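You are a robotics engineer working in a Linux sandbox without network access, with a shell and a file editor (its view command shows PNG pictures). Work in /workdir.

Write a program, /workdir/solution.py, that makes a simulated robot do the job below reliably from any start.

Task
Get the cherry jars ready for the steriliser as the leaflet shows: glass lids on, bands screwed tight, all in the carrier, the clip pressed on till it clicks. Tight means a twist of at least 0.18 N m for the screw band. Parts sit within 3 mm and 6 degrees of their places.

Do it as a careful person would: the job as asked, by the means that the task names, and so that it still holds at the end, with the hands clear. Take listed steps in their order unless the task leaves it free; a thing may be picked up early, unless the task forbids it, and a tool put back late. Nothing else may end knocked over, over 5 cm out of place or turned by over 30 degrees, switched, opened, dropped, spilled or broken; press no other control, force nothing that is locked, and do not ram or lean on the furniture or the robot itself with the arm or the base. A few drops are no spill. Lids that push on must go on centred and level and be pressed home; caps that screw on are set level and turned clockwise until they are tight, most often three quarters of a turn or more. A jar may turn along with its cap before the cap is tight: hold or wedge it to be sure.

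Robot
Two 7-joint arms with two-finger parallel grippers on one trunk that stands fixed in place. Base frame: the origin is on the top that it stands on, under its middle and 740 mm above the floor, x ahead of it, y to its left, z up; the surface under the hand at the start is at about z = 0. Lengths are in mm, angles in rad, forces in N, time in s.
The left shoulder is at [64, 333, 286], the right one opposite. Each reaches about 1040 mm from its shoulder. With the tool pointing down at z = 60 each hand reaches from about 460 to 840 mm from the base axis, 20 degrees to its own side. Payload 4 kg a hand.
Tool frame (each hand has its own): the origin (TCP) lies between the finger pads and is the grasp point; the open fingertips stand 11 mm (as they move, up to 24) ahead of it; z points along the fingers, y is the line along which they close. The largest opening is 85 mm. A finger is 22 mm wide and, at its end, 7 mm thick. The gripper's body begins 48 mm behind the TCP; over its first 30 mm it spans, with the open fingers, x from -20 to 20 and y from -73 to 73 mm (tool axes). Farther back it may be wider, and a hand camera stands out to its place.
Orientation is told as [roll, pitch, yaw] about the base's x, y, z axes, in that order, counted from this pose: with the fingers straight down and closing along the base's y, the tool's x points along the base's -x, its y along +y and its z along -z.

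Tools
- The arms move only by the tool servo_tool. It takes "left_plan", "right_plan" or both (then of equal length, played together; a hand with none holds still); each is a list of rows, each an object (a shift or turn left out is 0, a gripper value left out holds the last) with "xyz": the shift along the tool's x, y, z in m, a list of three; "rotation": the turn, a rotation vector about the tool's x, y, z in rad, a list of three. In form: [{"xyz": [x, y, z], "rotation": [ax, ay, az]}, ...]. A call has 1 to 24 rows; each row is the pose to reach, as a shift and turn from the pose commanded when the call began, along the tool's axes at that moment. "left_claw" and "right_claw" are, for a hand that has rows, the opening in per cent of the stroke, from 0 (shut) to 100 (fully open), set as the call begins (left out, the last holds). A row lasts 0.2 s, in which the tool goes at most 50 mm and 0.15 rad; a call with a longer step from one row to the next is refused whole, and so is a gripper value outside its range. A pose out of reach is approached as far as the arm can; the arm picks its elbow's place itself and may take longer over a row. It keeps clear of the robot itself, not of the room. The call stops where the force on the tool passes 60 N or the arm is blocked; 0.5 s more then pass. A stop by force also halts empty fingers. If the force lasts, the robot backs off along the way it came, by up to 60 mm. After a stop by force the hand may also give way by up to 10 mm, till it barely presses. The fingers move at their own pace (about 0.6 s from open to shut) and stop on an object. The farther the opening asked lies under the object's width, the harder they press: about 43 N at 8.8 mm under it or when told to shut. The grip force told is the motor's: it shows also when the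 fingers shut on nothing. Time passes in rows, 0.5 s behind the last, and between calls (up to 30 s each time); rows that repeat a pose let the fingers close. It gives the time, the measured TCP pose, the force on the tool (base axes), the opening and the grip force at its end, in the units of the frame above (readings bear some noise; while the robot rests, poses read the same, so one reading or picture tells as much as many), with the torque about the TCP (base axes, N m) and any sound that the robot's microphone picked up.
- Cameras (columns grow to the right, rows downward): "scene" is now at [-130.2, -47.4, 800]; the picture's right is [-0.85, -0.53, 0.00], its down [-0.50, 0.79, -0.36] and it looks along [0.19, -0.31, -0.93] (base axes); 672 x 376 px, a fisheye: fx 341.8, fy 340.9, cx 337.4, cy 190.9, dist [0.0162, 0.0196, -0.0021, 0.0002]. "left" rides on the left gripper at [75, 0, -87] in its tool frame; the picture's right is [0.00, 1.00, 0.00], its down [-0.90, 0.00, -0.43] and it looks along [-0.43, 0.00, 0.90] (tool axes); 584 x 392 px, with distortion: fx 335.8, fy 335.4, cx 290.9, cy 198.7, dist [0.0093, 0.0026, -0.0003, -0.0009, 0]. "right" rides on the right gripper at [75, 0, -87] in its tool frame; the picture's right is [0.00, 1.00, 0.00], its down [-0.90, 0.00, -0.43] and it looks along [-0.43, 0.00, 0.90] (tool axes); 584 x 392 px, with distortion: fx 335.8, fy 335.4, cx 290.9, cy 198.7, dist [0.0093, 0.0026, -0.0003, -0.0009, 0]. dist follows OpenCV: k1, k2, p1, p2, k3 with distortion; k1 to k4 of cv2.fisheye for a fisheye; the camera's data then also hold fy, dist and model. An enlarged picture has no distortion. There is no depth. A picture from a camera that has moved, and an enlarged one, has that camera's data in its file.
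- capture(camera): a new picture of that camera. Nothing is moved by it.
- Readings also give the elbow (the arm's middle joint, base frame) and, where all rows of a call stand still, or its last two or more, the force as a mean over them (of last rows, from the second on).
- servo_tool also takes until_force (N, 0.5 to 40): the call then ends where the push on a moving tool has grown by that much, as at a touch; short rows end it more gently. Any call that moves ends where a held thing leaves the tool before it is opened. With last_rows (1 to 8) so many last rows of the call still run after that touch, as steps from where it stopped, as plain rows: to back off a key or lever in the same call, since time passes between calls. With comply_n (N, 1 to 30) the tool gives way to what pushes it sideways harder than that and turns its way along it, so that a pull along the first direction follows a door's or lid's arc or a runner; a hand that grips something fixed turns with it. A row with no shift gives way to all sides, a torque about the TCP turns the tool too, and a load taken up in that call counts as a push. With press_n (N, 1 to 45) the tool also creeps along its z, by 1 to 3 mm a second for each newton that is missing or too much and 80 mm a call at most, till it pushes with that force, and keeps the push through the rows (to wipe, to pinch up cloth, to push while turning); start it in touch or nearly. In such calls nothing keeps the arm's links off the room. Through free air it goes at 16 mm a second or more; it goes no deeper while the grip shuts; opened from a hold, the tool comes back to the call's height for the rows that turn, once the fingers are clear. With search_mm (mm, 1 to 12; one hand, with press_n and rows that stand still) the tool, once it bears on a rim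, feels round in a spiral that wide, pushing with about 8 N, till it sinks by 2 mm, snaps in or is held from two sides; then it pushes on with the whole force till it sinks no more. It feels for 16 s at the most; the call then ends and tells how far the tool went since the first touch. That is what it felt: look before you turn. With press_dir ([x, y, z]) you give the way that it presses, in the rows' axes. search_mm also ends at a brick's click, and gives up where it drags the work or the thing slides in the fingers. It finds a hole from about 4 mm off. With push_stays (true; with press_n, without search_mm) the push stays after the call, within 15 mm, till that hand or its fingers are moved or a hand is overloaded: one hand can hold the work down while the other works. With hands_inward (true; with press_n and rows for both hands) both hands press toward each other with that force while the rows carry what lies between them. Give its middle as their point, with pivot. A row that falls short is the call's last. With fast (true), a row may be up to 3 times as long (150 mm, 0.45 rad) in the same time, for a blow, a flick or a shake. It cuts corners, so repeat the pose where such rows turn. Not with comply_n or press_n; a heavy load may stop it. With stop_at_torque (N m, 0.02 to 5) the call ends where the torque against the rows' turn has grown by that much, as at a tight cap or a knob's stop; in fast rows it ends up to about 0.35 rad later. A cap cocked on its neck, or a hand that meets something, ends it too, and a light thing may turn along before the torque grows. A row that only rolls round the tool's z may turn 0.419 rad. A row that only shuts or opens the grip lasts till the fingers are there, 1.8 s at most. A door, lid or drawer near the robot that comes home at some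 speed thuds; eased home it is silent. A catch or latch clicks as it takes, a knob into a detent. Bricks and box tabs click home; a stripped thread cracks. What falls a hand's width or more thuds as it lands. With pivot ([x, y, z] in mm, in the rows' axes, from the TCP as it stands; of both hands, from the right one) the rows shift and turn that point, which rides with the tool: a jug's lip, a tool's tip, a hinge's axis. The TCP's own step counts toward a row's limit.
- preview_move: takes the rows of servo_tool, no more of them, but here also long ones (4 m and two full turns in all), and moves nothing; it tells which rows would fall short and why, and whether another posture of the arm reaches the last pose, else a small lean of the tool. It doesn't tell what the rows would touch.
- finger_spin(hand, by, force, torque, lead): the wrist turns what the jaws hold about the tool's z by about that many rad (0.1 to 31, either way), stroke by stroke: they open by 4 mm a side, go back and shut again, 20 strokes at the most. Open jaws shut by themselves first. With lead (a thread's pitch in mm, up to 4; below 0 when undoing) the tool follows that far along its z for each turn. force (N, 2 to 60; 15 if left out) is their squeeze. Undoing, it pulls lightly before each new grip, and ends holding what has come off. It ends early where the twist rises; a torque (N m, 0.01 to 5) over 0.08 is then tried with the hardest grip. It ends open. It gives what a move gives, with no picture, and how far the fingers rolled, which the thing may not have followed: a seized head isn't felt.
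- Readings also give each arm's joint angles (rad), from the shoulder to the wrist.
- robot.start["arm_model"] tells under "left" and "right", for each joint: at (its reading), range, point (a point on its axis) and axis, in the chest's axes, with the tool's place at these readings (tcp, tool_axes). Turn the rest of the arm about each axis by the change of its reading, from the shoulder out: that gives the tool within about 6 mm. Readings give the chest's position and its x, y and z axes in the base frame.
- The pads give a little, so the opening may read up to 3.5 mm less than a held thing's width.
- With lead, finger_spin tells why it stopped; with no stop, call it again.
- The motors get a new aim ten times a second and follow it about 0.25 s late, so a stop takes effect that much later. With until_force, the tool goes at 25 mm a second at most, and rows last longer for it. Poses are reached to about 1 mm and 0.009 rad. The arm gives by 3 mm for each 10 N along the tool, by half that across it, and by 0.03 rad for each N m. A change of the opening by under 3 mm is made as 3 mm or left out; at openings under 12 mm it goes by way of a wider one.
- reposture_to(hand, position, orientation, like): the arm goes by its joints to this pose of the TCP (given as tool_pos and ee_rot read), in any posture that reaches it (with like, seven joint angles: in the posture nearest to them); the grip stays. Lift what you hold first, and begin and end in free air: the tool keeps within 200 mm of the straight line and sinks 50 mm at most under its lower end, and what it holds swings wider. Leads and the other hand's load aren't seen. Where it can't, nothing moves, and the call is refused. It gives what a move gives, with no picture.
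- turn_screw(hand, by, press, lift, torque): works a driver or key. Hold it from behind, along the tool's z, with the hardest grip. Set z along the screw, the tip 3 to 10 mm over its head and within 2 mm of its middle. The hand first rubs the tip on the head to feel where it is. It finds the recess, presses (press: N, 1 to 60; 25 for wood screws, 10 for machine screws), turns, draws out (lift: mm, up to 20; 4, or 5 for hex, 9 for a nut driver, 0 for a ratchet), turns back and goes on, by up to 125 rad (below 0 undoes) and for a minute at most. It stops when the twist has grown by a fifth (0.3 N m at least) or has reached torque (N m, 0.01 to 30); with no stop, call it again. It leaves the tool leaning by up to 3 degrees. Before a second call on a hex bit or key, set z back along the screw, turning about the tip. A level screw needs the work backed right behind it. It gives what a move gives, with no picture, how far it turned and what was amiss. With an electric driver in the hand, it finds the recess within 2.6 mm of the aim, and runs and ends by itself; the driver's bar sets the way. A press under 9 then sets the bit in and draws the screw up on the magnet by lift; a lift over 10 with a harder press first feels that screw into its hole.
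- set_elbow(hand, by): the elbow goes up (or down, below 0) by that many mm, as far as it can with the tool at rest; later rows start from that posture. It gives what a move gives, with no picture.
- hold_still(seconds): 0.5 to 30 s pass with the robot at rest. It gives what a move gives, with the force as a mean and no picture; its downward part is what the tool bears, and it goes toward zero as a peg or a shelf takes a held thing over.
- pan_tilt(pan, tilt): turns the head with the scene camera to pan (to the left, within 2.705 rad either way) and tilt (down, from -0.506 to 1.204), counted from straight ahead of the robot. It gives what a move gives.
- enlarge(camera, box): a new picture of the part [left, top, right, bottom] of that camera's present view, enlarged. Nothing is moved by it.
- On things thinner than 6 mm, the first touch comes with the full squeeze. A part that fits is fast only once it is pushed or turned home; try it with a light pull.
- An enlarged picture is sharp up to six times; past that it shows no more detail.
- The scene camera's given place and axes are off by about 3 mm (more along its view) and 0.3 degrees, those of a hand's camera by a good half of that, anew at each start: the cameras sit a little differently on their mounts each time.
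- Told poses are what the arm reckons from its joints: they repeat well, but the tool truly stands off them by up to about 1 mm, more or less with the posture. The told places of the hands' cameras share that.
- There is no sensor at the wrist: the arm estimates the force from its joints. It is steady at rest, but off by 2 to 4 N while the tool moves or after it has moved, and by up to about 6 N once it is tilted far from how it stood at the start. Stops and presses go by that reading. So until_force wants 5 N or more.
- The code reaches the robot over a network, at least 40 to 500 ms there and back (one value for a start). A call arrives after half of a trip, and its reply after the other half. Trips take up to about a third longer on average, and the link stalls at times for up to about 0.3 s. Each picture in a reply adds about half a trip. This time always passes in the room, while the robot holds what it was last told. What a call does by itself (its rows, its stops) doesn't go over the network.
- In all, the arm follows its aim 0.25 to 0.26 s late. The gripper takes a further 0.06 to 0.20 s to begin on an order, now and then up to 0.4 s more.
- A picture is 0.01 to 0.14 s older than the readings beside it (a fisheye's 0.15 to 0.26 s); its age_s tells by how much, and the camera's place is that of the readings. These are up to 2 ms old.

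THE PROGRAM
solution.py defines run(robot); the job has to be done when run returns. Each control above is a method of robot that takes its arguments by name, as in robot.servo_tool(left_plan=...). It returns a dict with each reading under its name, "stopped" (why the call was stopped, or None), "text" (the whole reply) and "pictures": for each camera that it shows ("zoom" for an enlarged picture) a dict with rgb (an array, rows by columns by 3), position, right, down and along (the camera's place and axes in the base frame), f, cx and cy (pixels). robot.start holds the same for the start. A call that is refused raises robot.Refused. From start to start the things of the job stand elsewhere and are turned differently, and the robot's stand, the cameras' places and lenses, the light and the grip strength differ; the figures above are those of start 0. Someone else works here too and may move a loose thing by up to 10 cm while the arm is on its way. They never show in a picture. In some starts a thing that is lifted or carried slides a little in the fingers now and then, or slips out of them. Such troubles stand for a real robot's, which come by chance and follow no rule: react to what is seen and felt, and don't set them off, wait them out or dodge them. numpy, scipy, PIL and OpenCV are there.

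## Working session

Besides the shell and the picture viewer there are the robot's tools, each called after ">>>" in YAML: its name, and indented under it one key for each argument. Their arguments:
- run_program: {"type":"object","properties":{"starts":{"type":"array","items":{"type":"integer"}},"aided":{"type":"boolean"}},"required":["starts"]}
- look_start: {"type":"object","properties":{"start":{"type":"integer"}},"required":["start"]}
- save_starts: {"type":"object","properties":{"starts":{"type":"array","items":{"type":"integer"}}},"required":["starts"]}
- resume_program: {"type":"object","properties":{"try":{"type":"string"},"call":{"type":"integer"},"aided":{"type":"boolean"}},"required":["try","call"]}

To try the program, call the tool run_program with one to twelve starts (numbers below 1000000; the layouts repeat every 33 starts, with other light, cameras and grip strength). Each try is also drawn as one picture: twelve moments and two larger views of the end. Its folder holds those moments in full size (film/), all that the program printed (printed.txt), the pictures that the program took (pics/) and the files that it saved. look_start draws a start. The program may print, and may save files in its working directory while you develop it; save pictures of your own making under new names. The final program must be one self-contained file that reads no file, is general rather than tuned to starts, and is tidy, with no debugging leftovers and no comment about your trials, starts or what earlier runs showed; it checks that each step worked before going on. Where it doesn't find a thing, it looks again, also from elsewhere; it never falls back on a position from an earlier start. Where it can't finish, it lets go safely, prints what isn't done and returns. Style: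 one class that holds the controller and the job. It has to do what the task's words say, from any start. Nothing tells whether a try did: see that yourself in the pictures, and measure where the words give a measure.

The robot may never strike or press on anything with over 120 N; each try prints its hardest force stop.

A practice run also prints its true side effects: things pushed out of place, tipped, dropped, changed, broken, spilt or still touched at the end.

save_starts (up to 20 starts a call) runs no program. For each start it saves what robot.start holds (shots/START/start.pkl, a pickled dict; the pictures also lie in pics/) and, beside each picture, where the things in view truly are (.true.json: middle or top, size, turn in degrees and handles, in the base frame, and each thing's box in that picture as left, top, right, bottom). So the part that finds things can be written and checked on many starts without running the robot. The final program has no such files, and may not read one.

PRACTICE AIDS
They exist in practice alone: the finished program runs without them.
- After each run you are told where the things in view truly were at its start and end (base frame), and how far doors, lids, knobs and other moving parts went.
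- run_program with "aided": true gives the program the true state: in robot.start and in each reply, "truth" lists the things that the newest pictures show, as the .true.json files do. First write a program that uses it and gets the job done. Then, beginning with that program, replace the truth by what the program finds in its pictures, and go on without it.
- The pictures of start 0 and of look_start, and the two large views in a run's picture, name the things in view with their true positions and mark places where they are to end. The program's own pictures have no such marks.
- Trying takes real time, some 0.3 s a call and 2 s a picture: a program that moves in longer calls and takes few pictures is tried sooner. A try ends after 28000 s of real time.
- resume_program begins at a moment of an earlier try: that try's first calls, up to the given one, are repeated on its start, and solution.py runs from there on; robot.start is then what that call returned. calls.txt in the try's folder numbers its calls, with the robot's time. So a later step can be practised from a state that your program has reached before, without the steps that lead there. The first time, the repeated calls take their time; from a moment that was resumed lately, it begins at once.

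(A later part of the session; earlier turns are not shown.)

```bash
cd /workdir && wc -l src/*.py dev/*.py && cat src/a_head.py src/b_kin.py
```

```text
   113 src/a_head.py
   157 src/b_kin.py
   237 src/c_plan.py
   134 src/d_move.py
   203 src/e_see.py
   151 src/e_survey.py
   310 src/f_job.py
    47 dev/aided.py
    41 dev/data.py
     9 dev/ed.py
    21 dev/evalcand.py
    45 dev/evalfit.py
    25 dev/evalsurvey.py
    29 dev/grid.py
     8 dev/hs.py
    99 dev/lib.py
    35 dev/log.py
    71 dev/mock.py
    12 dev/mont.py
    14 dev/mt.py
    21 dev/off.py
    11 dev/pinv.py
    32 dev/plotl.py
    11 dev/sh.py
     9 dev/show.py
    10 dev/tile.py
    42 dev/tplan.py
    35 dev/watch.py
  1932 total
"""Gets the cherry jars ready for the steriliser.

The order is the leaflet's: jars into the carrier's rings, glass lids on, bands
screwed tight, clip pressed onto the post. Lengths are in mm, angles in rad.
A pose is (x, y, z, yaw, lean): the fingers always close along a level line, and
the hand may lean about that line.
"""
import itertools
import re
from types import SimpleNamespace

import cv2
import numpy as np
from scipy.sparse.csgraph import dijkstra
from scipy.spatial.transform import Rotation

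SIDE = {"left": 1, "right": -1}
OTHER = {"left": "right", "right": "left"}
DOWN = np.diag([-1.0, 1.0, -1.0])
UP = np.array([0.0, 0.0, 1.0, 0.0, 0.0])
TURN = np.array([0.0, 0.0, 0.0, 1.0, 0.0])
YAWS = np.arange(24) * np.pi / 12
LEANS = (0, 0.17, -0.17, 0.33, -0.33)
RELAY_LEANS = (0, 0.3, -0.3, 0.55, -0.55, 0.7, -0.7)

# nip: height of the grip above the part's foot; depth: how far ahead of the TCP that lies;
# seat: height of the part's foot once it is set on its place.
KINDS = {
    "jar": SimpleNamespace(radius=26.0, height=78.0, width=52.0, nip=42.0, depth=8.0, seat=4.0),
    "lid": SimpleNamespace(radius=23.0, height=14.0, width=46.0, nip=11.5, depth=16.0, seat=76.0),
    "band": SimpleNamespace(radius=27.5, height=21.0, width=54.0, nip=13.0, depth=14.0, seat=77.0),
    "clip": SimpleNamespace(radius=52.0, height=28.0, width=27.0, nip=18.0, depth=14.5, seat=92.5),
}
RING_SPOTS = 47.5 * np.array([(np.cos(angle), np.sin(angle), 0) for angle in np.radians([0, 120, 240])])
BAND_DOWN = 71.0
PITCH = 4.0
GIVE = 0.33
HOVER = 90.0
CARRY_Z = 128.0
FREE_Z = 200.0
TIGHT_STROKE = 0.25
TIGHT_TORQUE = 0.5
NUDGES = [(0, 0), (0, 0), (2.2, 0), (-2.2, 0), (0, 2), (0, -2), (4.5, 0), (-4.5, 0)]

# The rigid part of a hand as balls in its tool frame: x, y, z, radius.
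HAND_BALLS = np.array(
    [(0, y, -68, 21) for y in (-12, 12)]
    + [(0, 0, z, 39) for z in (-115, -150, -190, -230, -270)]
    + [(-41, y, z, 14) for y in (-8, 8) for z in (-91, -110)]
    + [(81, y, -101, 19) for y in (-8, 8)]
    + [(55, y, -155, 25) for y in (-26, 0, 26)]
    + [(52, 0, -118, 15), (0, 0, -309, 52)], float)
# The camera mast's bracket, pole and head as rods: one end, the other end, radius.
MAST_RODS = [((5, 0, 135), (-140, 0, 150), 40), ((-45, 0, 150), (-165, 0, 750), 32),
             ((-120, -40, 790), (-120, 40, 790), 70)]
MAST_FOOT = (-30, 0, 52, 120)
LEAFLET = SimpleNamespace(depth=193.0, height=265.0, slant=0.47)
FURNITURE_TOP = 300.0
UNSEEN = (0, 0, 1e4, LEAFLET.height)

# Edges of an open finger's pad in the tool frame, each from one end to the other.
PAD_EDGES = [((11.3, 43.7, 5.7), (11.3, 43.7, -24)), ((11.3, 48.6, -3), (11.3, 48.6, -24)),
             ((11.3, 43, 7.5), (11.3, 48, 7.5)), ((11.3, 44, -26.3), (11.3, 48, -26.3)),
             ((6, 42.3, 8.5), (-7, 42.3, 8.5))]
# The circles that show as edges: radius, height, and seen on the near side (1), the far side (-1) or both.
RIMS = {
    "jar": [(19, 65.6, -1), (19.3, 77.5, 1), (23.1, 63.7, 1), (25.8, 2, 1)],
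    "mouth": [(19, 65.6, -1), (19.3, 77.5, 1), (23.1, 63.7, 1)],
    "lid": [(23, 11.8, -1), (23.2, 8.3, 1)],
    "band": [(16.6, 20.8, 0), (25.9, 21, 0), (27.2, 0, 1)],
    "clip": [(4.3, 28, 0), (13.5, 28, 0), (44, 3, 0), (51.5, 3, 0)],
    "carrier": [(83.6, 11.3, 0), (87, 11.3, 0)],
    "ring": [(28.5, 21, 0), (31.5, 21, 0)],
}
# What a close picture must show of an upright thing: its edges' contrast, and its top's colour, radius and height.
TOPS = {"jar": (0.48, "red", 12, 68), "mouth": (0.5, "red", 12, 68), "lid": (0.33, "pale", 17, 14),
        "band": (0.5, "brass", 21.5, 21), "clip": (0.5, "red", 9, 28)}
# The colours by which a thing is known, each on a circle: colour, radius, height, shift toward the camera.
SIGNS = {
    "jar": [("red", 8, 35, 12), ("fruit", 12, 68, 0)],
    "lid": [("pale", 8, 14, 0), ("pale", 17, 14, 0)],
    "band": [("brass", 21.5, 21, 0), ("dark", 11, 21, 0)],
    "clip": [("red", 9, 28, 0), ("grey", 47.5, 3, 0)],
    "carrier": [("grey", 78, 12, 0), ("grey", 66, 12, 0)],
}
CELL = 10.0
CELLS = np.stack(np.meshgrid(np.arange(-600, 1100, CELL), np.arange(-1000, 1200, CELL), 0), -1)[:, :, 0]
VANTAGES = (0.3, 1.9, -0.4)
CIRCLE = np.c_[np.cos(np.arange(48) * np.pi / 24), np.sin(np.arange(48) * np.pi / 24), np.zeros(48)]
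# From the logarithms of red, green and blue to warmth, greenness and lightness.
TINTS = np.array([[1, -1 / 2, 1 / 3], [0, 1, 1 / 3], [-1, -1 / 2, 1 / 3]], np.float32)


class JarPacker:
    """The controller and the job."""

    def __init__(self, robot):
        self.robot = robot
        self.state = dict(robot.start)
        self.arms = {hand: self.read_arm(robot.start["arm_model"][hand]) for hand in SIDE}
        self.parked = {hand: self.posture(hand, self.park_pose(hand)[None])[0] for hand in SIDE}
        self.aims = {hand: self.tool(hand) for hand in SIDE}
        self.mounts = {hand: np.zeros(3) for hand in SIDE}
        self.busy = None
        self.sounds = []
        self.misses = []
        self.loose = []
        self.leaflets = []
        self.clutter = [UNSEEN]
        self.table = self.carrier = None
        self.clip_on = False
        self.rings = [SimpleNamespace(at=None, holds=[], seat=0.0, tight=False) for _ in range(3)]

    # ------------------------------------------------------------------ kinematics

    def read_arm(self, model):
        """The arm's joints in the base frame."""
        chest = np.array(self.state["chest position"], float)
        points = np.array(model["point"], float) + chest
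        axes = np.array(model["axis"], float)
        axes /= np.linalg.norm(axes, axis=1, keepdims=True)
        return SimpleNamespace(
            points=points, axes=axes, skew=np.cross(np.eye(3)[None], axes[:, None]),
            at=np.array(model["at"], float), limits=np.array(model["range"], float),
            tcp=np.array(model["tcp"]) + chest,
            tool=Rotation.from_matrix(np.array(model["tool_axes"]).T).as_matrix(),
            shoulder=np.r_[points[0, :2], points[1, 2]], links=(420.8, 314.3, 309.5))

    @staticmethod
    def wrap(angle):
        return (angle + np.pi) % (2 * np.pi) - np.pi

    @staticmethod
    def frame(pose):
        """The tool's axes, as columns, at these poses."""
        c, s = np.cos(pose[..., 3]), np.sin(pose[..., 3])
        cl, sl = np.cos(pose[..., 4]), np.sin(pose[..., 4])
        rows = [[-c * cl, -s, -c * sl], [-s * cl, c, -s * sl], [sl, 0 * c, -cl]]
        return np.stack([np.stack(row, -1) for row in rows], -2)

    def chain(self, hand, q):
        """Joint points, joint axes, TCP and tool axes for a batch of postures."""
        arm = self.arms[hand]
        turn, shift = np.tile(np.eye(3), (len(q), 1, 1)), np.zeros((len(q), 3))
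        points, axes = [], []
        for point, axis, skew, angle in zip(arm.points, arm.axes, arm.skew, (q - arm.at).T):
            points.append(turn @ point + shift)
            axes.append(turn @ axis)
            angle = angle[:, None, None]
            turn = turn @ (np.eye(3) + np.sin(angle) * skew + (1 - np.cos(angle)) * (skew @ skew))
            shift = points[-1] - turn @ point
        return np.stack(points, 1), np.stack(axes, 1), turn @ arm.tcp + shift, turn @ arm.tool

    def pursue(self, hand, q, poses, steps):
        """Goes to the poses with the least joint motion, as the arm's servo does."""
        wanted = self.frame(poses)
        for _ in range(steps):
            points, axes, tcp, tool = self.chain(hand, q)
            error = np.c_[(poses[:, :3] - tcp) / 300, np.cross(tool, wanted, axis=1).sum(2) / 2]
            jac = np.concatenate([np.cross(axes, tcp[:, None] - points) / 300, axes], 2)
            gram = jac.transpose(0, 2, 1) @ jac + 1e-4 * np.eye(6)
            q = q + np.clip((jac @ np.linalg.solve(gram, error[..., None]))[..., 0], -0.4, 0.4)
        return q, np.linalg.norm(error, axis=1)

    def posture(self, hand, poses, bend=1):
        """Elbow-up postures for these poses, with the wrist bent down (1) or up (-1)."""
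        arm, side, tool = self.arms[hand], SIDE[hand], self.frame(poses)
        upper, fore, last = arm.links
        x, y, z = (poses[:, :3] - last * tool[..., 2] - arm.shoulder).T
        cosine = (x * x + y * y + z * z - upper ** 2 - fore ** 2) / (2 * upper * fore)
        elbow, swing = np.arccos(np.clip(cosine, -1, 1)), np.arctan2(y, x)
        pitch = np.arctan2(np.hypot(x, y), z) - np.arctan2(
            fore * np.sin(elbow), upper + fore * np.cos(elbow))
        forearm = Rotation.from_euler("ZY", np.c_[swing, pitch + elbow]).as_matrix()
        m = forearm.transpose(0, 2, 1) @ tool * [-1, -1, 1]
        q = np.c_[-side * swing, pitch, 0 * x, elbow,
                  side * np.arctan2(bend * m[:, 1, 2], bend * m[:, 0, 2]),
                  bend * np.arccos(np.clip(m[:, 2, 2], -1, 1)),
                  side * np.arctan2(bend * m[:, 2, 1], -bend * m[:, 2, 0])]
        return self.pursue(hand, q, poses, 3)[0]

    def park_pose(self, hand, swing=1.12, reach=400.0):
        """Out of the way and in line with the head's view, with the hand's camera looking down."""
        swing *= SIDE[hand]
        place = self.arms[hand].shoulder[:2] + reach * np.array([np.cos(swing), np.sin(swing)])
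        return np.r_[place, 430.0, swing + np.pi, 0.0]

    # ------------------------------------------------------------------ clearance

    @staticmethod
    def tip(opening):
        """How far the fingertips stand ahead of the TCP."""
        return 11 + 13.5 * np.sqrt(max(0.0, 1 - (opening / 85) ** 2))

    def balls(self, hand, q, opening):
        """The hand, forearm and upper arm as balls: centres per posture, and radii."""
        tip, pad = self.tip(opening), opening / 2
        finger = [(x, pad + 6.5, tip - back, 7) for x in (-5, 5) for back in (7, 18, 30)]
        finger += [(0, pad + 16, tip - 47, 16), (0, pad / 2 + 35, tip / 2 - 64, 17), (0, 54, -82, 17)]
        own = np.vstack([finger, np.array(finger) * [1, -1, 1, 1], HAND_BALLS])
        points, _, tcp, tool = self.chain(hand, q)
        share = np.linspace(0.2, 1, 5)[:, None]
        links = [points[:, a, None] * (1 - share) + points[:, b, None] * share for a, b in ((5, 3), (3, 1))]
        centres = np.concatenate([tcp[:, None] + own[:, :3] @ tool.transpose(0, 2, 1)] + links, 1)
        return centres, np.r_[own[:, 3], [48] * 5, [54] * 5]

    def columns(self, skip=()):
        """What stands on the table as upright cylinders with a margin: x, y, radius, top."""
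        found = [MAST_FOOT, *self.clutter, *((*arm.shoulder[:2], 56, 290) for arm in self.arms.values())]
        for part in self.loose:
            if not any(part is other for other in skip):
                kind = KINDS[part.kind]
                found.append((*part.at[:2], kind.radius + 5, part.at[2] + kind.height + 4))
        if self.carrier is not None:
            found += [(*self.carrier[:2], 85, 16), (*self.carrier[:2], 8, 94), (*self.carrier[:2], 5, 115)]
            for ring in self.rings:
                filled = ring.holds and not any(ring is other for other in skip)
                found.append((*ring.at, 29, 84 + 8 * (len(ring.holds) - 1)) if filled else (*ring.at, 31, 25))
        return np.array(found, float)

    def distance(self, points, skip=()):
        """How far these points are from everything but the arms and the table."""
        columns = self.columns(skip)
        x, y, z = (points[..., i, None] for i in range(3))
        aside, above = np.hypot(x - columns[:, 0], y - columns[:, 1]) - columns[:, 2], z - columns[:, 3]
        outside = np.hypot(np.maximum(aside, 0), np.maximum(above, 0))
        least = (outside + np.minimum(np.maximum(aside, above), 0)).min(-1)
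        for start, end, radius in MAST_RODS:
            offset, rod = points - start, np.subtract(end, start)
            along = np.clip(offset @ rod / (rod @ rod), 0, 1)
            least = np.minimum(least, np.linalg.norm(offset - along[..., None] * rod, axis=-1) - radius)
        for x0, y0, facing, half in self.leaflets:
            c, s = np.cos(facing), np.sin(facing)
            dx, dy, z = points[..., 0] - x0, points[..., 1] - y0, points[..., 2]
            deep, wide = dx * c + dy * s, np.abs(dy * c - dx * s) - half
            face = z * np.sin(LEAFLET.slant) - deep * np.cos(LEAFLET.slant)
            section = np.max([face, deep - LEAFLET.depth, z - LEAFLET.height], 0)
            beyond = np.maximum(LEAFLET.depth + 10 - deep, z - FURNITURE_TOP)
            least = np.min([least, np.hypot(np.maximum(section, 0), np.maximum(wide, 0)) - 12, beyond], 0)
        return least

    def margin(self, hand, q, opening, skip=(), other=None):
        """Room to spare in mm for each posture; a joint's nearness to its stop counts too."""
        centres, radii = self.balls(hand, q, opening)
        room = (self.distance(centres[:, :-3], skip) - radii[:-3]).min(1)
        room = np.minimum(room, 8 * ((centres[..., 2] - radii)[:, :-10].min(1) - 1))
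        theirs, sizes = other or self.balls(OTHER[hand], self.parked[OTHER[hand]][None], 85)
        pairs = ((centres, radii, theirs, sizes + 3),
                 (centres[:, :-11], radii[:-11], centres[:, -5:], radii[-5:] + 8))
        for first, first_radii, second, second_radii in pairs:
            squares = (first ** 2).sum(-1)[..., None] + (second ** 2).sum(-1)[:, None]
            apart = np.sqrt(np.abs(squares - 2 * first @ second.transpose(0, 2, 1)))
            room = np.minimum(room, (apart - first_radii[:, None] - second_radii).min((1, 2)))
        limits = self.arms[hand].limits
        slack = np.minimum(q - limits[:, 0], limits[:, 1] - q) - [0.1, 0.1, 0.1, 0.05, 0.1, 0.08, 0.1]
        return np.min([room, 200 * slack.min(1), 200 * (q[:, 3] - 0.3)], 0)

    def rehearse(self, hand, q, paths, opening, skip=(), other=None):
        """Plays a batch of paths in the model; gives each one's least margin and last posture."""
        least = np.full(len(paths), 30.0)
        for poses in paths.transpose(1, 0, 2):
            alive = least > 0
            if not alive.any():
                break
            q = q.copy()
            q[alive], error = self.pursue(hand, q[alive], poses[alive], 3)
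            room = self.margin(hand, q[alive], opening, skip, other)
            least[alive] = np.minimum(least[alive], np.where(error < 0.02, room, -1))
        return least, q
```

```bash
cd /workdir && cat src/c_plan.py src/d_move.py
```

```text
    # ------------------------------------------------------------------ planning

    @staticmethod
    def line(start, end, step=35.0, turn=0.12):
        """Poses from start (left out) to end, in short steps."""
        change = end - start
        count = max(np.linalg.norm(change[:3]) / step, np.linalg.norm(change[3:]) / turn, 1)
        return np.linspace(start, end, int(np.ceil(count)) + 1)[1:]

    def grip_pose(self, name, foot, yaw, lean):
        """Where the TCP is when it holds a part whose foot is at this place."""
        kind = KINDS[name]
        yaw, lean = np.broadcast_arrays(yaw, lean)
        pose = np.stack([0 * yaw + foot[0], 0 * yaw + foot[1], foot[2] + kind.nip + 3 * abs(lean), yaw, lean], -1)
        pose[..., :3] -= kind.depth * self.frame(pose)[..., 2]
        return pose

    def sweep(self, hand, start, end, bulge):
        """A level path round the arm's own base, which keeps the wrist's roll within its range."""
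        arm = self.arms[hand]
        ends = np.array([start, end])
        wrist = ends[:, :2] - arm.links[2] * self.frame(ends)[:, :2, 2] - arm.shoulder[:2]
        swing, reach = np.arctan2(wrist[:, 1], wrist[:, 0]), np.hypot(*wrist.T)
        roll = self.wrap(ends[:, 3] - swing - np.pi)
        count = 2 + int(max(np.hypot(np.ptp(reach) + 3 * abs(bulge), np.ptp(swing) * (reach.max() + 60 + abs(bulge))) / 35,
                            (np.ptp(roll) + np.ptp(swing)) / 0.12))
        swing, reach, roll, height = (np.linspace(*v, count) for v in (swing, reach, roll, ends[:, 2]))
        reach += bulge * np.sin(np.linspace(0, np.pi, count))
        path = np.c_[arm.shoulder[0] + reach * np.cos(swing), arm.shoulder[1] + reach * np.sin(swing),
                     height, swing + np.pi + roll, 0 * roll + start[4]]
        path[:, :2] += arm.links[2] * self.frame(path)[:, :2, 2]
        return path

    def rate_columns(self, hand, poses, opening, skip):
        """Margins for coming straight down from free air to each of these poses."""
        entries = poses.copy()
        entries[:, 2] = np.maximum(poses[:, 2] + HOVER, FREE_Z)
        share = np.array([0, 0.4, 0.7, 0.85, 1])[:, None]
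        paths = entries[:, None] * (1 - share) + poses[:, None] * share
        return self.rehearse(hand, self.posture(hand, entries), paths, opening, skip)[0], entries

    def plan_carries(self, part, goals, leans):
        """Yields ways to take the part to one of the goals, the most comfortable first."""
        kind, options = KINDS[part.kind], []
        for hand, lean in itertools.product(SIDE, leans):
            takes = self.grip_pose(part.kind, part.at, YAWS, lean)
            take_room, entries = self.rate_columns(hand, takes, kind.width + 20, [part])
            if take_room.max() <= 0:
                continue
            swing = np.arctan2(*(part.at[:2] - self.arms[hand].shoulder[:2])[::-1])
            take_cost = 150 / (take_room.clip(0) + 2) + self.distaste(part.kind, part.at, YAWS)
            for goal in goals:
                puts = self.grip_pose(part.kind, goal.foot, goal.yaws, lean)
                put_room = self.rate_columns(hand, puts, kind.width + 12, [part, goal.ring])[0]
                turn = np.arctan2(*(goal.foot[:2] - self.arms[hand].shoulder[:2])[::-1])
                rolls = self.wrap(YAWS - swing - np.pi)[:, None], self.wrap(goal.yaws - turn - np.pi)
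                cost = (take_cost[:, None] + 100 / (put_room.clip(0) + 2) + goal.costs
                        + 2 * abs(rolls[0] - rolls[1]) + 50 * abs(lean) + 3 * (hand != self.busy)
                        + np.linalg.norm(goal.foot - part.at) / 100 + self.distaste(part.kind, goal.foot, goal.yaws))
                cost[(take_room[:, None] <= 0) | (put_room <= 0)] = np.inf
                for flat in np.argsort(cost, axis=None)[:12:4]:
                    i, j = np.unravel_index(flat, cost.shape)
                    if np.isfinite(cost[i, j]):
                        options.append((cost[i, j], hand, goal, entries[i], takes[i], puts[j]))
        for _, hand, goal, entry, take, put in sorted(options, key=lambda option: option[0]):
            plan = SimpleNamespace(hand=hand, part=part, goal=goal, entry=entry, take=take, put=put,
                                   q=self.posture(hand, entry[None])[0])
            if self.plan_lift(plan):
                yield plan

    def plan_lift(self, plan):
        """Adds the lowest clear path from the grip to where the camera sees the goal past the part."""
        hand, part, take, kind = plan.hand, plan.part, plan.take, KINDS[plan.part.kind]
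        room, q = self.rehearse(hand, plan.q[None], self.line(plan.entry, take)[None], kind.width + 20, [part])
        along = self.frame(plan.put)[:, 2]
        lookout = plan.put.copy()
        lookout[:3] += along / along[2] * max(CARRY_Z - plan.goal.foot[2], HOVER)
        lookout[:2] += 20 * np.array([np.cos(lookout[3]), np.sin(lookout[3])])
        if room[0] <= 0:
            return False
        for height, bulge in itertools.product((CARRY_Z, 170, 230, 300), (0, 50, -50, 110)):
            level = take[2] - part.at[2] + height
            start, end = (np.r_[pose[:2], max(level, pose[2]), pose[3:]] for pose in (take, lookout))
            arc = self.sweep(hand, start, end, bulge)
            arc[:, 3] += np.round((take[3] - arc[0, 3]) / (2 * np.pi)) * 2 * np.pi
            stops = [arc[-1], *(np.r_[place, arc[-1, 3:]] for place in (
                lookout[:3], (*plan.put[:2], lookout[2]), plan.put[:3]))]
            legs = [self.line(take, arc[0]), arc[1:], *itertools.starmap(self.line, itertools.pairwise(stops))]
            load = arc[:, :3] + kind.depth * self.frame(arc)[..., 2]
            if (self.distance(load, [part]).min() > min(kind.radius, kind.nip) + 8
                    and self.rehearse(hand, q, np.vstack(legs)[None], kind.width + 4, [part, plan.goal.ring])[0][0] > 0):
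                plan.path = np.vstack(legs[:3])
                return True
        return False

    def missed(self, name, place):
        """The yaws at which taking or putting such a part has failed at this place."""
        return [pose[3] for kind, pose in self.misses if kind == name and np.linalg.norm(pose[:2] - place[:2]) < 30]

    def distaste(self, name, place, yaws):
        """The added cost of trying again what has failed."""
        return sum(20 * (abs(self.wrap(yaws - yaw)) < 0.4) for yaw in self.missed(name, place))

    def ring_goal(self, name, ring):
        """A place in the carrier. The fingers go past its post and the neighbouring jars."""
        inward = np.arctan2(*(self.carrier[:2] - ring.at)[::-1])
        offsets = np.linspace(-0.75, 0.75, 7)
        sides = (0,) if name == "jar" else (0, np.pi)
        yaws = np.concatenate([inward + side + offsets for side in sides])
        return SimpleNamespace(ring=ring, foot=np.r_[ring.at, KINDS[name].seat], yaws=yaws,
                               costs=np.tile(4 * abs(offsets), len(sides)))

    def post_goal(self):
        return SimpleNamespace(ring=None, foot=np.r_[self.carrier[:2], KINDS["clip"].seat], yaws=YAWS, costs=0)

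    def table_goals(self, part):
        """Free spots on the table that both hands reach upright."""
        x, y = np.meshgrid(np.arange(140.0, 560, 20), np.arange(-300.0, 301, 20))
        spots = np.c_[x.ravel(), y.ravel(), np.full(x.size, 5.0)]
        room = self.distance(spots, [part]) - KINDS[part.kind].radius
        reach = np.array([np.hypot(*(spots - arm.shoulder)[:, :2].T) for arm in self.arms.values()])
        good = (room > 12) & (reach.min(0) > 280) & (reach.max(0) < 660) & self.on_table(spots, 70)
        cost = np.where(good, np.linalg.norm(spots - part.at, axis=1) / 10 - np.minimum(room, 45), np.inf)
        goals = []
        while len(goals) < 4 and np.isfinite(cost.min()):
            spot = spots[cost.argmin()]
            goals.append(SimpleNamespace(ring=None, foot=spot * [1, 1, 0], yaws=YAWS, costs=0))
            cost[np.linalg.norm(spots - spot, axis=1) < 70] = np.inf
        return goals

    def plan_strokes(self, ring):
        """The upright grips on a band, each with the widest range of roll that is clear."""
        inward = np.arctan2(*(self.carrier[:2] - ring.at)[::-1])
        found = []
        for hand, side in itertools.product(SIDE, (0, np.pi)):
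            for middle, half in ((0, 0.8), (0.2, 0.6), (-0.2, 0.6), (0.45, 0.4), (-0.45, 0.4), (0, 0.4),
                                 (0.7, 0.25), (-0.7, 0.25)):
                grip = self.grip_pose("band", np.r_[ring.at, BAND_DOWN], inward + side + middle, 0.0)
                entry = np.r_[grip[:2], FREE_Z, grip[3:]]
                stops = [entry, grip, grip + TURN * half, grip - TURN * half, grip]
                path = np.vstack([self.line(a, b, turn=0.25) for a, b in itertools.pairwise(stops)])
                q = self.posture(hand, entry[None])
                room, low = self.rehearse(hand, q, path[None], 62, [ring])
                if room[0] > 0:
                    found.append(SimpleNamespace(hand=hand, entry=entry, q=q[0], grip=grip, low=low, half=half))
                    break
        return found

    def plan_twists(self, ring):
        """Yields ways to tighten a band with one hand while the other holds the jar.

        Where the second hand can't get at the jar in its ring, the first one lifts it.
        """
        tops = self.plan_strokes(ring)
        open_air = np.array([320.0, 0.0]) - ring.at
        for shift in (0, 0, 0), (0, 0, 50), (0, 0, 105), (0, 0, 160), (*(open_air / 2), 160), (*open_air, 160):
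            options = []
            for top, roll in itertools.product(tops, (0, -0.5, 0.5, -1.1, 1.1)):
                if shift[2] == 0 and abs(roll) + TIGHT_STROKE > top.half:
                    continue
                raised = top.grip + UP * shift[2]
                lift = np.vstack([self.line(top.grip, raised), self.line(raised, top.grip + [*shift, roll, 0])])
                room, high = self.rehearse(top.hand, top.low, lift[None], 62, [ring])
                stroke = high + np.outer([-TIGHT_STROKE, 0, TIGHT_STROKE], np.eye(7)[6])
                if min(room[0], self.margin(top.hand, stroke, 62, [ring]).min()) <= 0:
                    continue
                centres, radii = self.balls(top.hand, stroke, 62)
                swept = centres.reshape(1, -1, 3), np.tile(radii, 3)
                for cost, hold in self.plan_holds(OTHER[top.hand], ring, np.add((*ring.at, 4), shift), swept):
                    cost += abs(roll) + 3 * (top.hand != self.busy)
                    options.append((cost, SimpleNamespace(top=top, lift=lift, hold=hold, shift=shift)))
            for _, plan in sorted(options, key=lambda option: option[0])[:4]:
                helper = OTHER[plan.top.hand]
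                waiting = self.balls(plan.top.hand, plan.top.q[None], 62)
                if self.plan_route(helper, self.parked[helper], plan.hold.q, waiting):
                    yield plan

    def plan_holds(self, hand, ring, foot, top):
        """Ways for this hand to take the body of a jar, whose foot is at that place, from the side."""
        leans = (1.15, 1.28, 1.45) + (-1.15, -1.4) * int(foot[2] > 100)
        yaw, lean = (grid.ravel() for grid in np.meshgrid(np.arange(36) * np.pi / 18, leans))
        grips = np.c_[np.tile(foot + [0, 0, 42 if foot[2] < 10 else 28], (len(yaw), 1)), yaw, lean]
        grips[:, :3] -= 4 * self.frame(grips)[..., 2]
        found = []
        for bend in (-1, 1):
            q = self.posture(hand, grips, bend)
            near = grips[(self.margin(hand, q, 70, [ring], top) > 0) & (q[:, 0] < 1.5)]
            if not len(near):
                continue
            backs = near.copy()
            backs[:, :3] -= 65 * self.frame(near)[..., 2]
            entries = backs.copy()
            entries[:, 2] = np.maximum(backs[:, 2], 180)
            entries[:, :2] -= 50 * self.frame(near)[:, :2, 2]
            paths = np.concatenate([np.linspace(entries, backs, 5, axis=1), np.linspace(backs, near, 5, axis=1)[:, 1:]], 1)
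            q = self.posture(hand, entries, bend)
            room = self.rehearse(hand, q, paths, 70, [ring], top)[0]
            for i in np.argsort(-room)[:2]:
                if room[i] > 2:
                    found.append((100 / (room[i] + 2) + np.abs(q[i] - self.parked[hand]).max(), SimpleNamespace(
                        entry=entries[i], q=q[i], back=backs[i], grip=near[i], room=room[i])))
        return found

    def plan_route(self, hand, start, goal, other):
        """Postures to pass on a clear way through joint space, or None."""
        def room(q):
            return np.minimum(self.margin(hand, q, 85, (), other), self.chain(hand, q)[2][:, 2] - floor)

        def penalty(a, b):
            rooms = room(np.linspace(a, b, 3 + int(np.abs(b - a).max() / 0.06)))
            least = rooms[1:-1].min() - min(0, rooms[0] - 2, rooms[-1] - 2)
            return 1e6 if least <= 0 else max(0.0, min(25, rooms[0], rooms[-1]) - least) / 3

        floor = min(FREE_Z, *self.chain(hand, np.array([start, goal]))[2][:, 2]) - 40
        if penalty(start, goal) < 1:
            return [goal]
        random = np.random.default_rng(0)
        share = np.clip(random.uniform(-1.5, 2.5, (600, 1)) + random.normal(0, 0.7, (600, 7)), 0, 1)
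        noise = random.normal([0, -0.5, 0, -0.2, 0, 0, 0], [0.3, 0.35, 0.1, 0.4, 0.3, 0.3, 0.2], (600, 7))
        nodes = start + share * (goal - start) + noise * random.uniform(0.2, 1.2, (600, 1))
        nodes = np.vstack([start, goal, nodes[room(nodes) > 25][:200]])
        costs = 1 + np.linalg.norm((nodes[:, None] - nodes) * [1.5, 1.5, 1, 1.2, 0.7, 0.7, 0.3], axis=2) ** 1.3
        checked = set()
        for _ in range(300):
            total, before = dijkstra(costs, indices=1, return_predecessors=True)
            if total[0] >= 1e6:
                break
            way = [0]
            while way[-1] != 1:
                way.append(before[way[-1]])
            fresh = [edge for edge in itertools.pairwise(way) if edge not in checked]
            if not fresh:
                return list(nodes[way[1:]])
            for a, b in fresh:
                checked.add((a, b))
                costs[a, b] = costs[b, a] = costs[a, b] + penalty(nodes[a], nodes[b])
        return None
    # ------------------------------------------------------------------ motion

    def call(self, control, **arguments):
        """Uses one of the robot's controls and keeps its readings."""
        reply = getattr(self.robot, control)(**arguments)
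        self.state.update(reply)
        self.sounds += re.findall("heard: (.*)", reply["text"])
        return reply

    def tool(self, hand):
        """The measured TCP and tool axes."""
        axes = Rotation.from_euler("xyz", self.state[hand + "_ee_rot"]).as_matrix() @ DOWN
        return np.array(self.state[hand + "_tool_pos"], float), axes

    def joints(self, hand):
        return np.array(self.state[hand + "_joint angles"], float)

    def pose(self, hand, like=None):
        """The pose last commanded, with its yaw counted like that of another pose."""
        tcp, axes = self.aims[hand]
        yaw = np.arctan2(-axes[0, 1], axes[1, 1])
        if like is not None:
            yaw = like[3] + self.wrap(yaw - like[3])
        return np.r_[tcp, yaw, np.arctan2(axes[2, 0], -axes[2, 2])]

    def rows(self, hand, places, frames):
        """TCP places and tool axes as the rows that the robot takes."""
        tcp, axes = self.aims[hand]
        turns = Rotation.from_matrix(axes.T @ frames).as_rotvec()
        return {hand + "_plan": [{"xyz": shift.tolist(), "rotation": turn.tolist()}
                                 for shift, turn in zip((places - tcp) @ axes / 1000, turns)]}

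    def follow(self, hand, path, frames=None, **options):
        """Plays a path and keeps track of the pose commanded. Gives the reason if it ended early."""
        frames = self.frame(path) if frames is None else frames
        for first in range(0, len(path), 24):
            places, turns = path[first:first + 24, :3], frames[first:first + 24]
            try:
                reply = self.call("servo_tool", **self.rows(hand, places, turns), **options)
            except self.robot.Refused:
                return "refused"
            ended = reply["stopped"] or ("out of reach" if "out of reach" in reply["text"] else None)
            tcp, axes = self.tool(hand)
            if ended:
                self.aims[hand] = tcp, axes
                return ended
            aim = places[-1].copy()
            if "press_n" in options:
                aim[2] = tcp[2] - GIVE * options["press_n"]
            elif np.linalg.norm(tcp - aim) > 2.5 and np.linalg.norm(self.state[hand + "_force"]) < 6:
                aim = tcp
            self.aims[hand] = aim, turns[-1]
        return None

    def move(self, hand, pose, step=35.0, **options):
        """Goes straight to a pose. Gives the reason if it ended early, else None."""
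        return self.follow(hand, self.line(self.pose(hand, pose), pose, step), **options)

    def roll(self, hand, angle, step=0.4, **options):
        """Turns an upright hand about its own axis; an angle above 0 is clockwise from above."""
        pose = self.pose(hand)
        path = self.line(pose, pose - TURN * angle, turn=step if abs(pose[4]) < 1e-6 else min(step, 0.12))
        return self.follow(hand, path, **options)

    def grip(self, hand, opening):
        """Sets the opening and gives the width that the fingers came to."""
        self.call("servo_tool", **{hand + "_plan": [{}], hand + "_claw": min(100.0, opening / 0.85)})
        return self.state[hand + "_width"]

    def holds(self, hand, name):
        """Whether the fingers are shut on such a part."""
        return abs(self.state[hand + "_width"] + 0.5 - KINDS[name].width) < 4

    def rise(self, hand, height):
        """Goes straight up to this height, if the hand is lower."""
        pose = self.pose(hand)
        if pose[2] > height - 1:
            return None
        path = self.line(pose, pose + UP * (height - pose[2]), 45.0)
        return self.follow(hand, path, np.tile(self.aims[hand][1], (len(path), 1, 1)))

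    def feel(self, hand, pose):
        """Goes slowly toward a pose till it touches something. Gives how far from the pose it ends."""
        self.move(hand, pose, 6.0, until_force=8)
        return np.linalg.norm(self.tool(hand)[0] - pose[:3])

    def reachable(self, hand, path):
        """Asks the robot whether it can follow this path from where the hand is."""
        poses = path[np.unique(np.linspace(0, len(path) - 1, 24).round().astype(int))]
        return "fall short" not in self.call("preview_move", **self.rows(hand, poses[:, :3], self.frame(poses)))["text"]

    def travel(self, hand, goal):
        """Takes an empty hand through free air to a posture. Tells whether it got there."""
        other = self.balls(OTHER[hand], self.joints(OTHER[hand])[None], 85)
        if np.abs(self.joints(hand) - goal).max() < 0.02:
            return True
        for height in (FREE_Z - 25, 300, 380):
            self.rise(hand, height)
            route = self.plan_route(hand, self.joints(hand), goal, other)
            if route is not None and all(self.swing(hand, via) for via in route):
                return True
        return False

    def swing(self, hand, goal):
        """Goes straight through joint space, in pieces that the robot accepts."""
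        start = self.joints(hand)
        share = np.linspace(0, 1, 9)[:, None]
        for pieces in range(1, 7):
            stops = np.linspace(start, goal, pieces + 1)
            ways = [self.chain(hand, a + share * (b - a))[2] for a, b in itertools.pairwise(stops)]
            if all(np.linalg.norm(way - way[0] - share * (way[-1] - way[0]), axis=1).max() < 150
                   and way[:, 2].min() > min(way[0, 2], way[-1, 2]) - 30 for way in ways):
                break
        for q, tcp, axes in zip(stops[1:], *self.chain(hand, stops[1:])[2:]):
            try:
                reply = self.call("reposture_to", hand=hand, position=tcp.tolist(), like=q.tolist(),
                                  orientation=Rotation.from_matrix(axes @ DOWN).as_euler("xyz").tolist())
            except self.robot.Refused:
                return False
            self.aims[hand] = self.tool(hand) if reply["stopped"] else (tcp, axes)
            if reply["stopped"]:
                return False
        return True

    def park(self, hand):
        if np.abs(self.joints(hand) - self.parked[hand]).max() > 0.15 and not self.travel(hand, self.parked[hand]):
            raise RuntimeError(f"the {hand} arm finds no way out")

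    def send(self, hand, q):
        """Parks the other arm and takes this one to a posture."""
        self.park(OTHER[hand])
        self.busy = hand
        return self.travel(hand, q)
```

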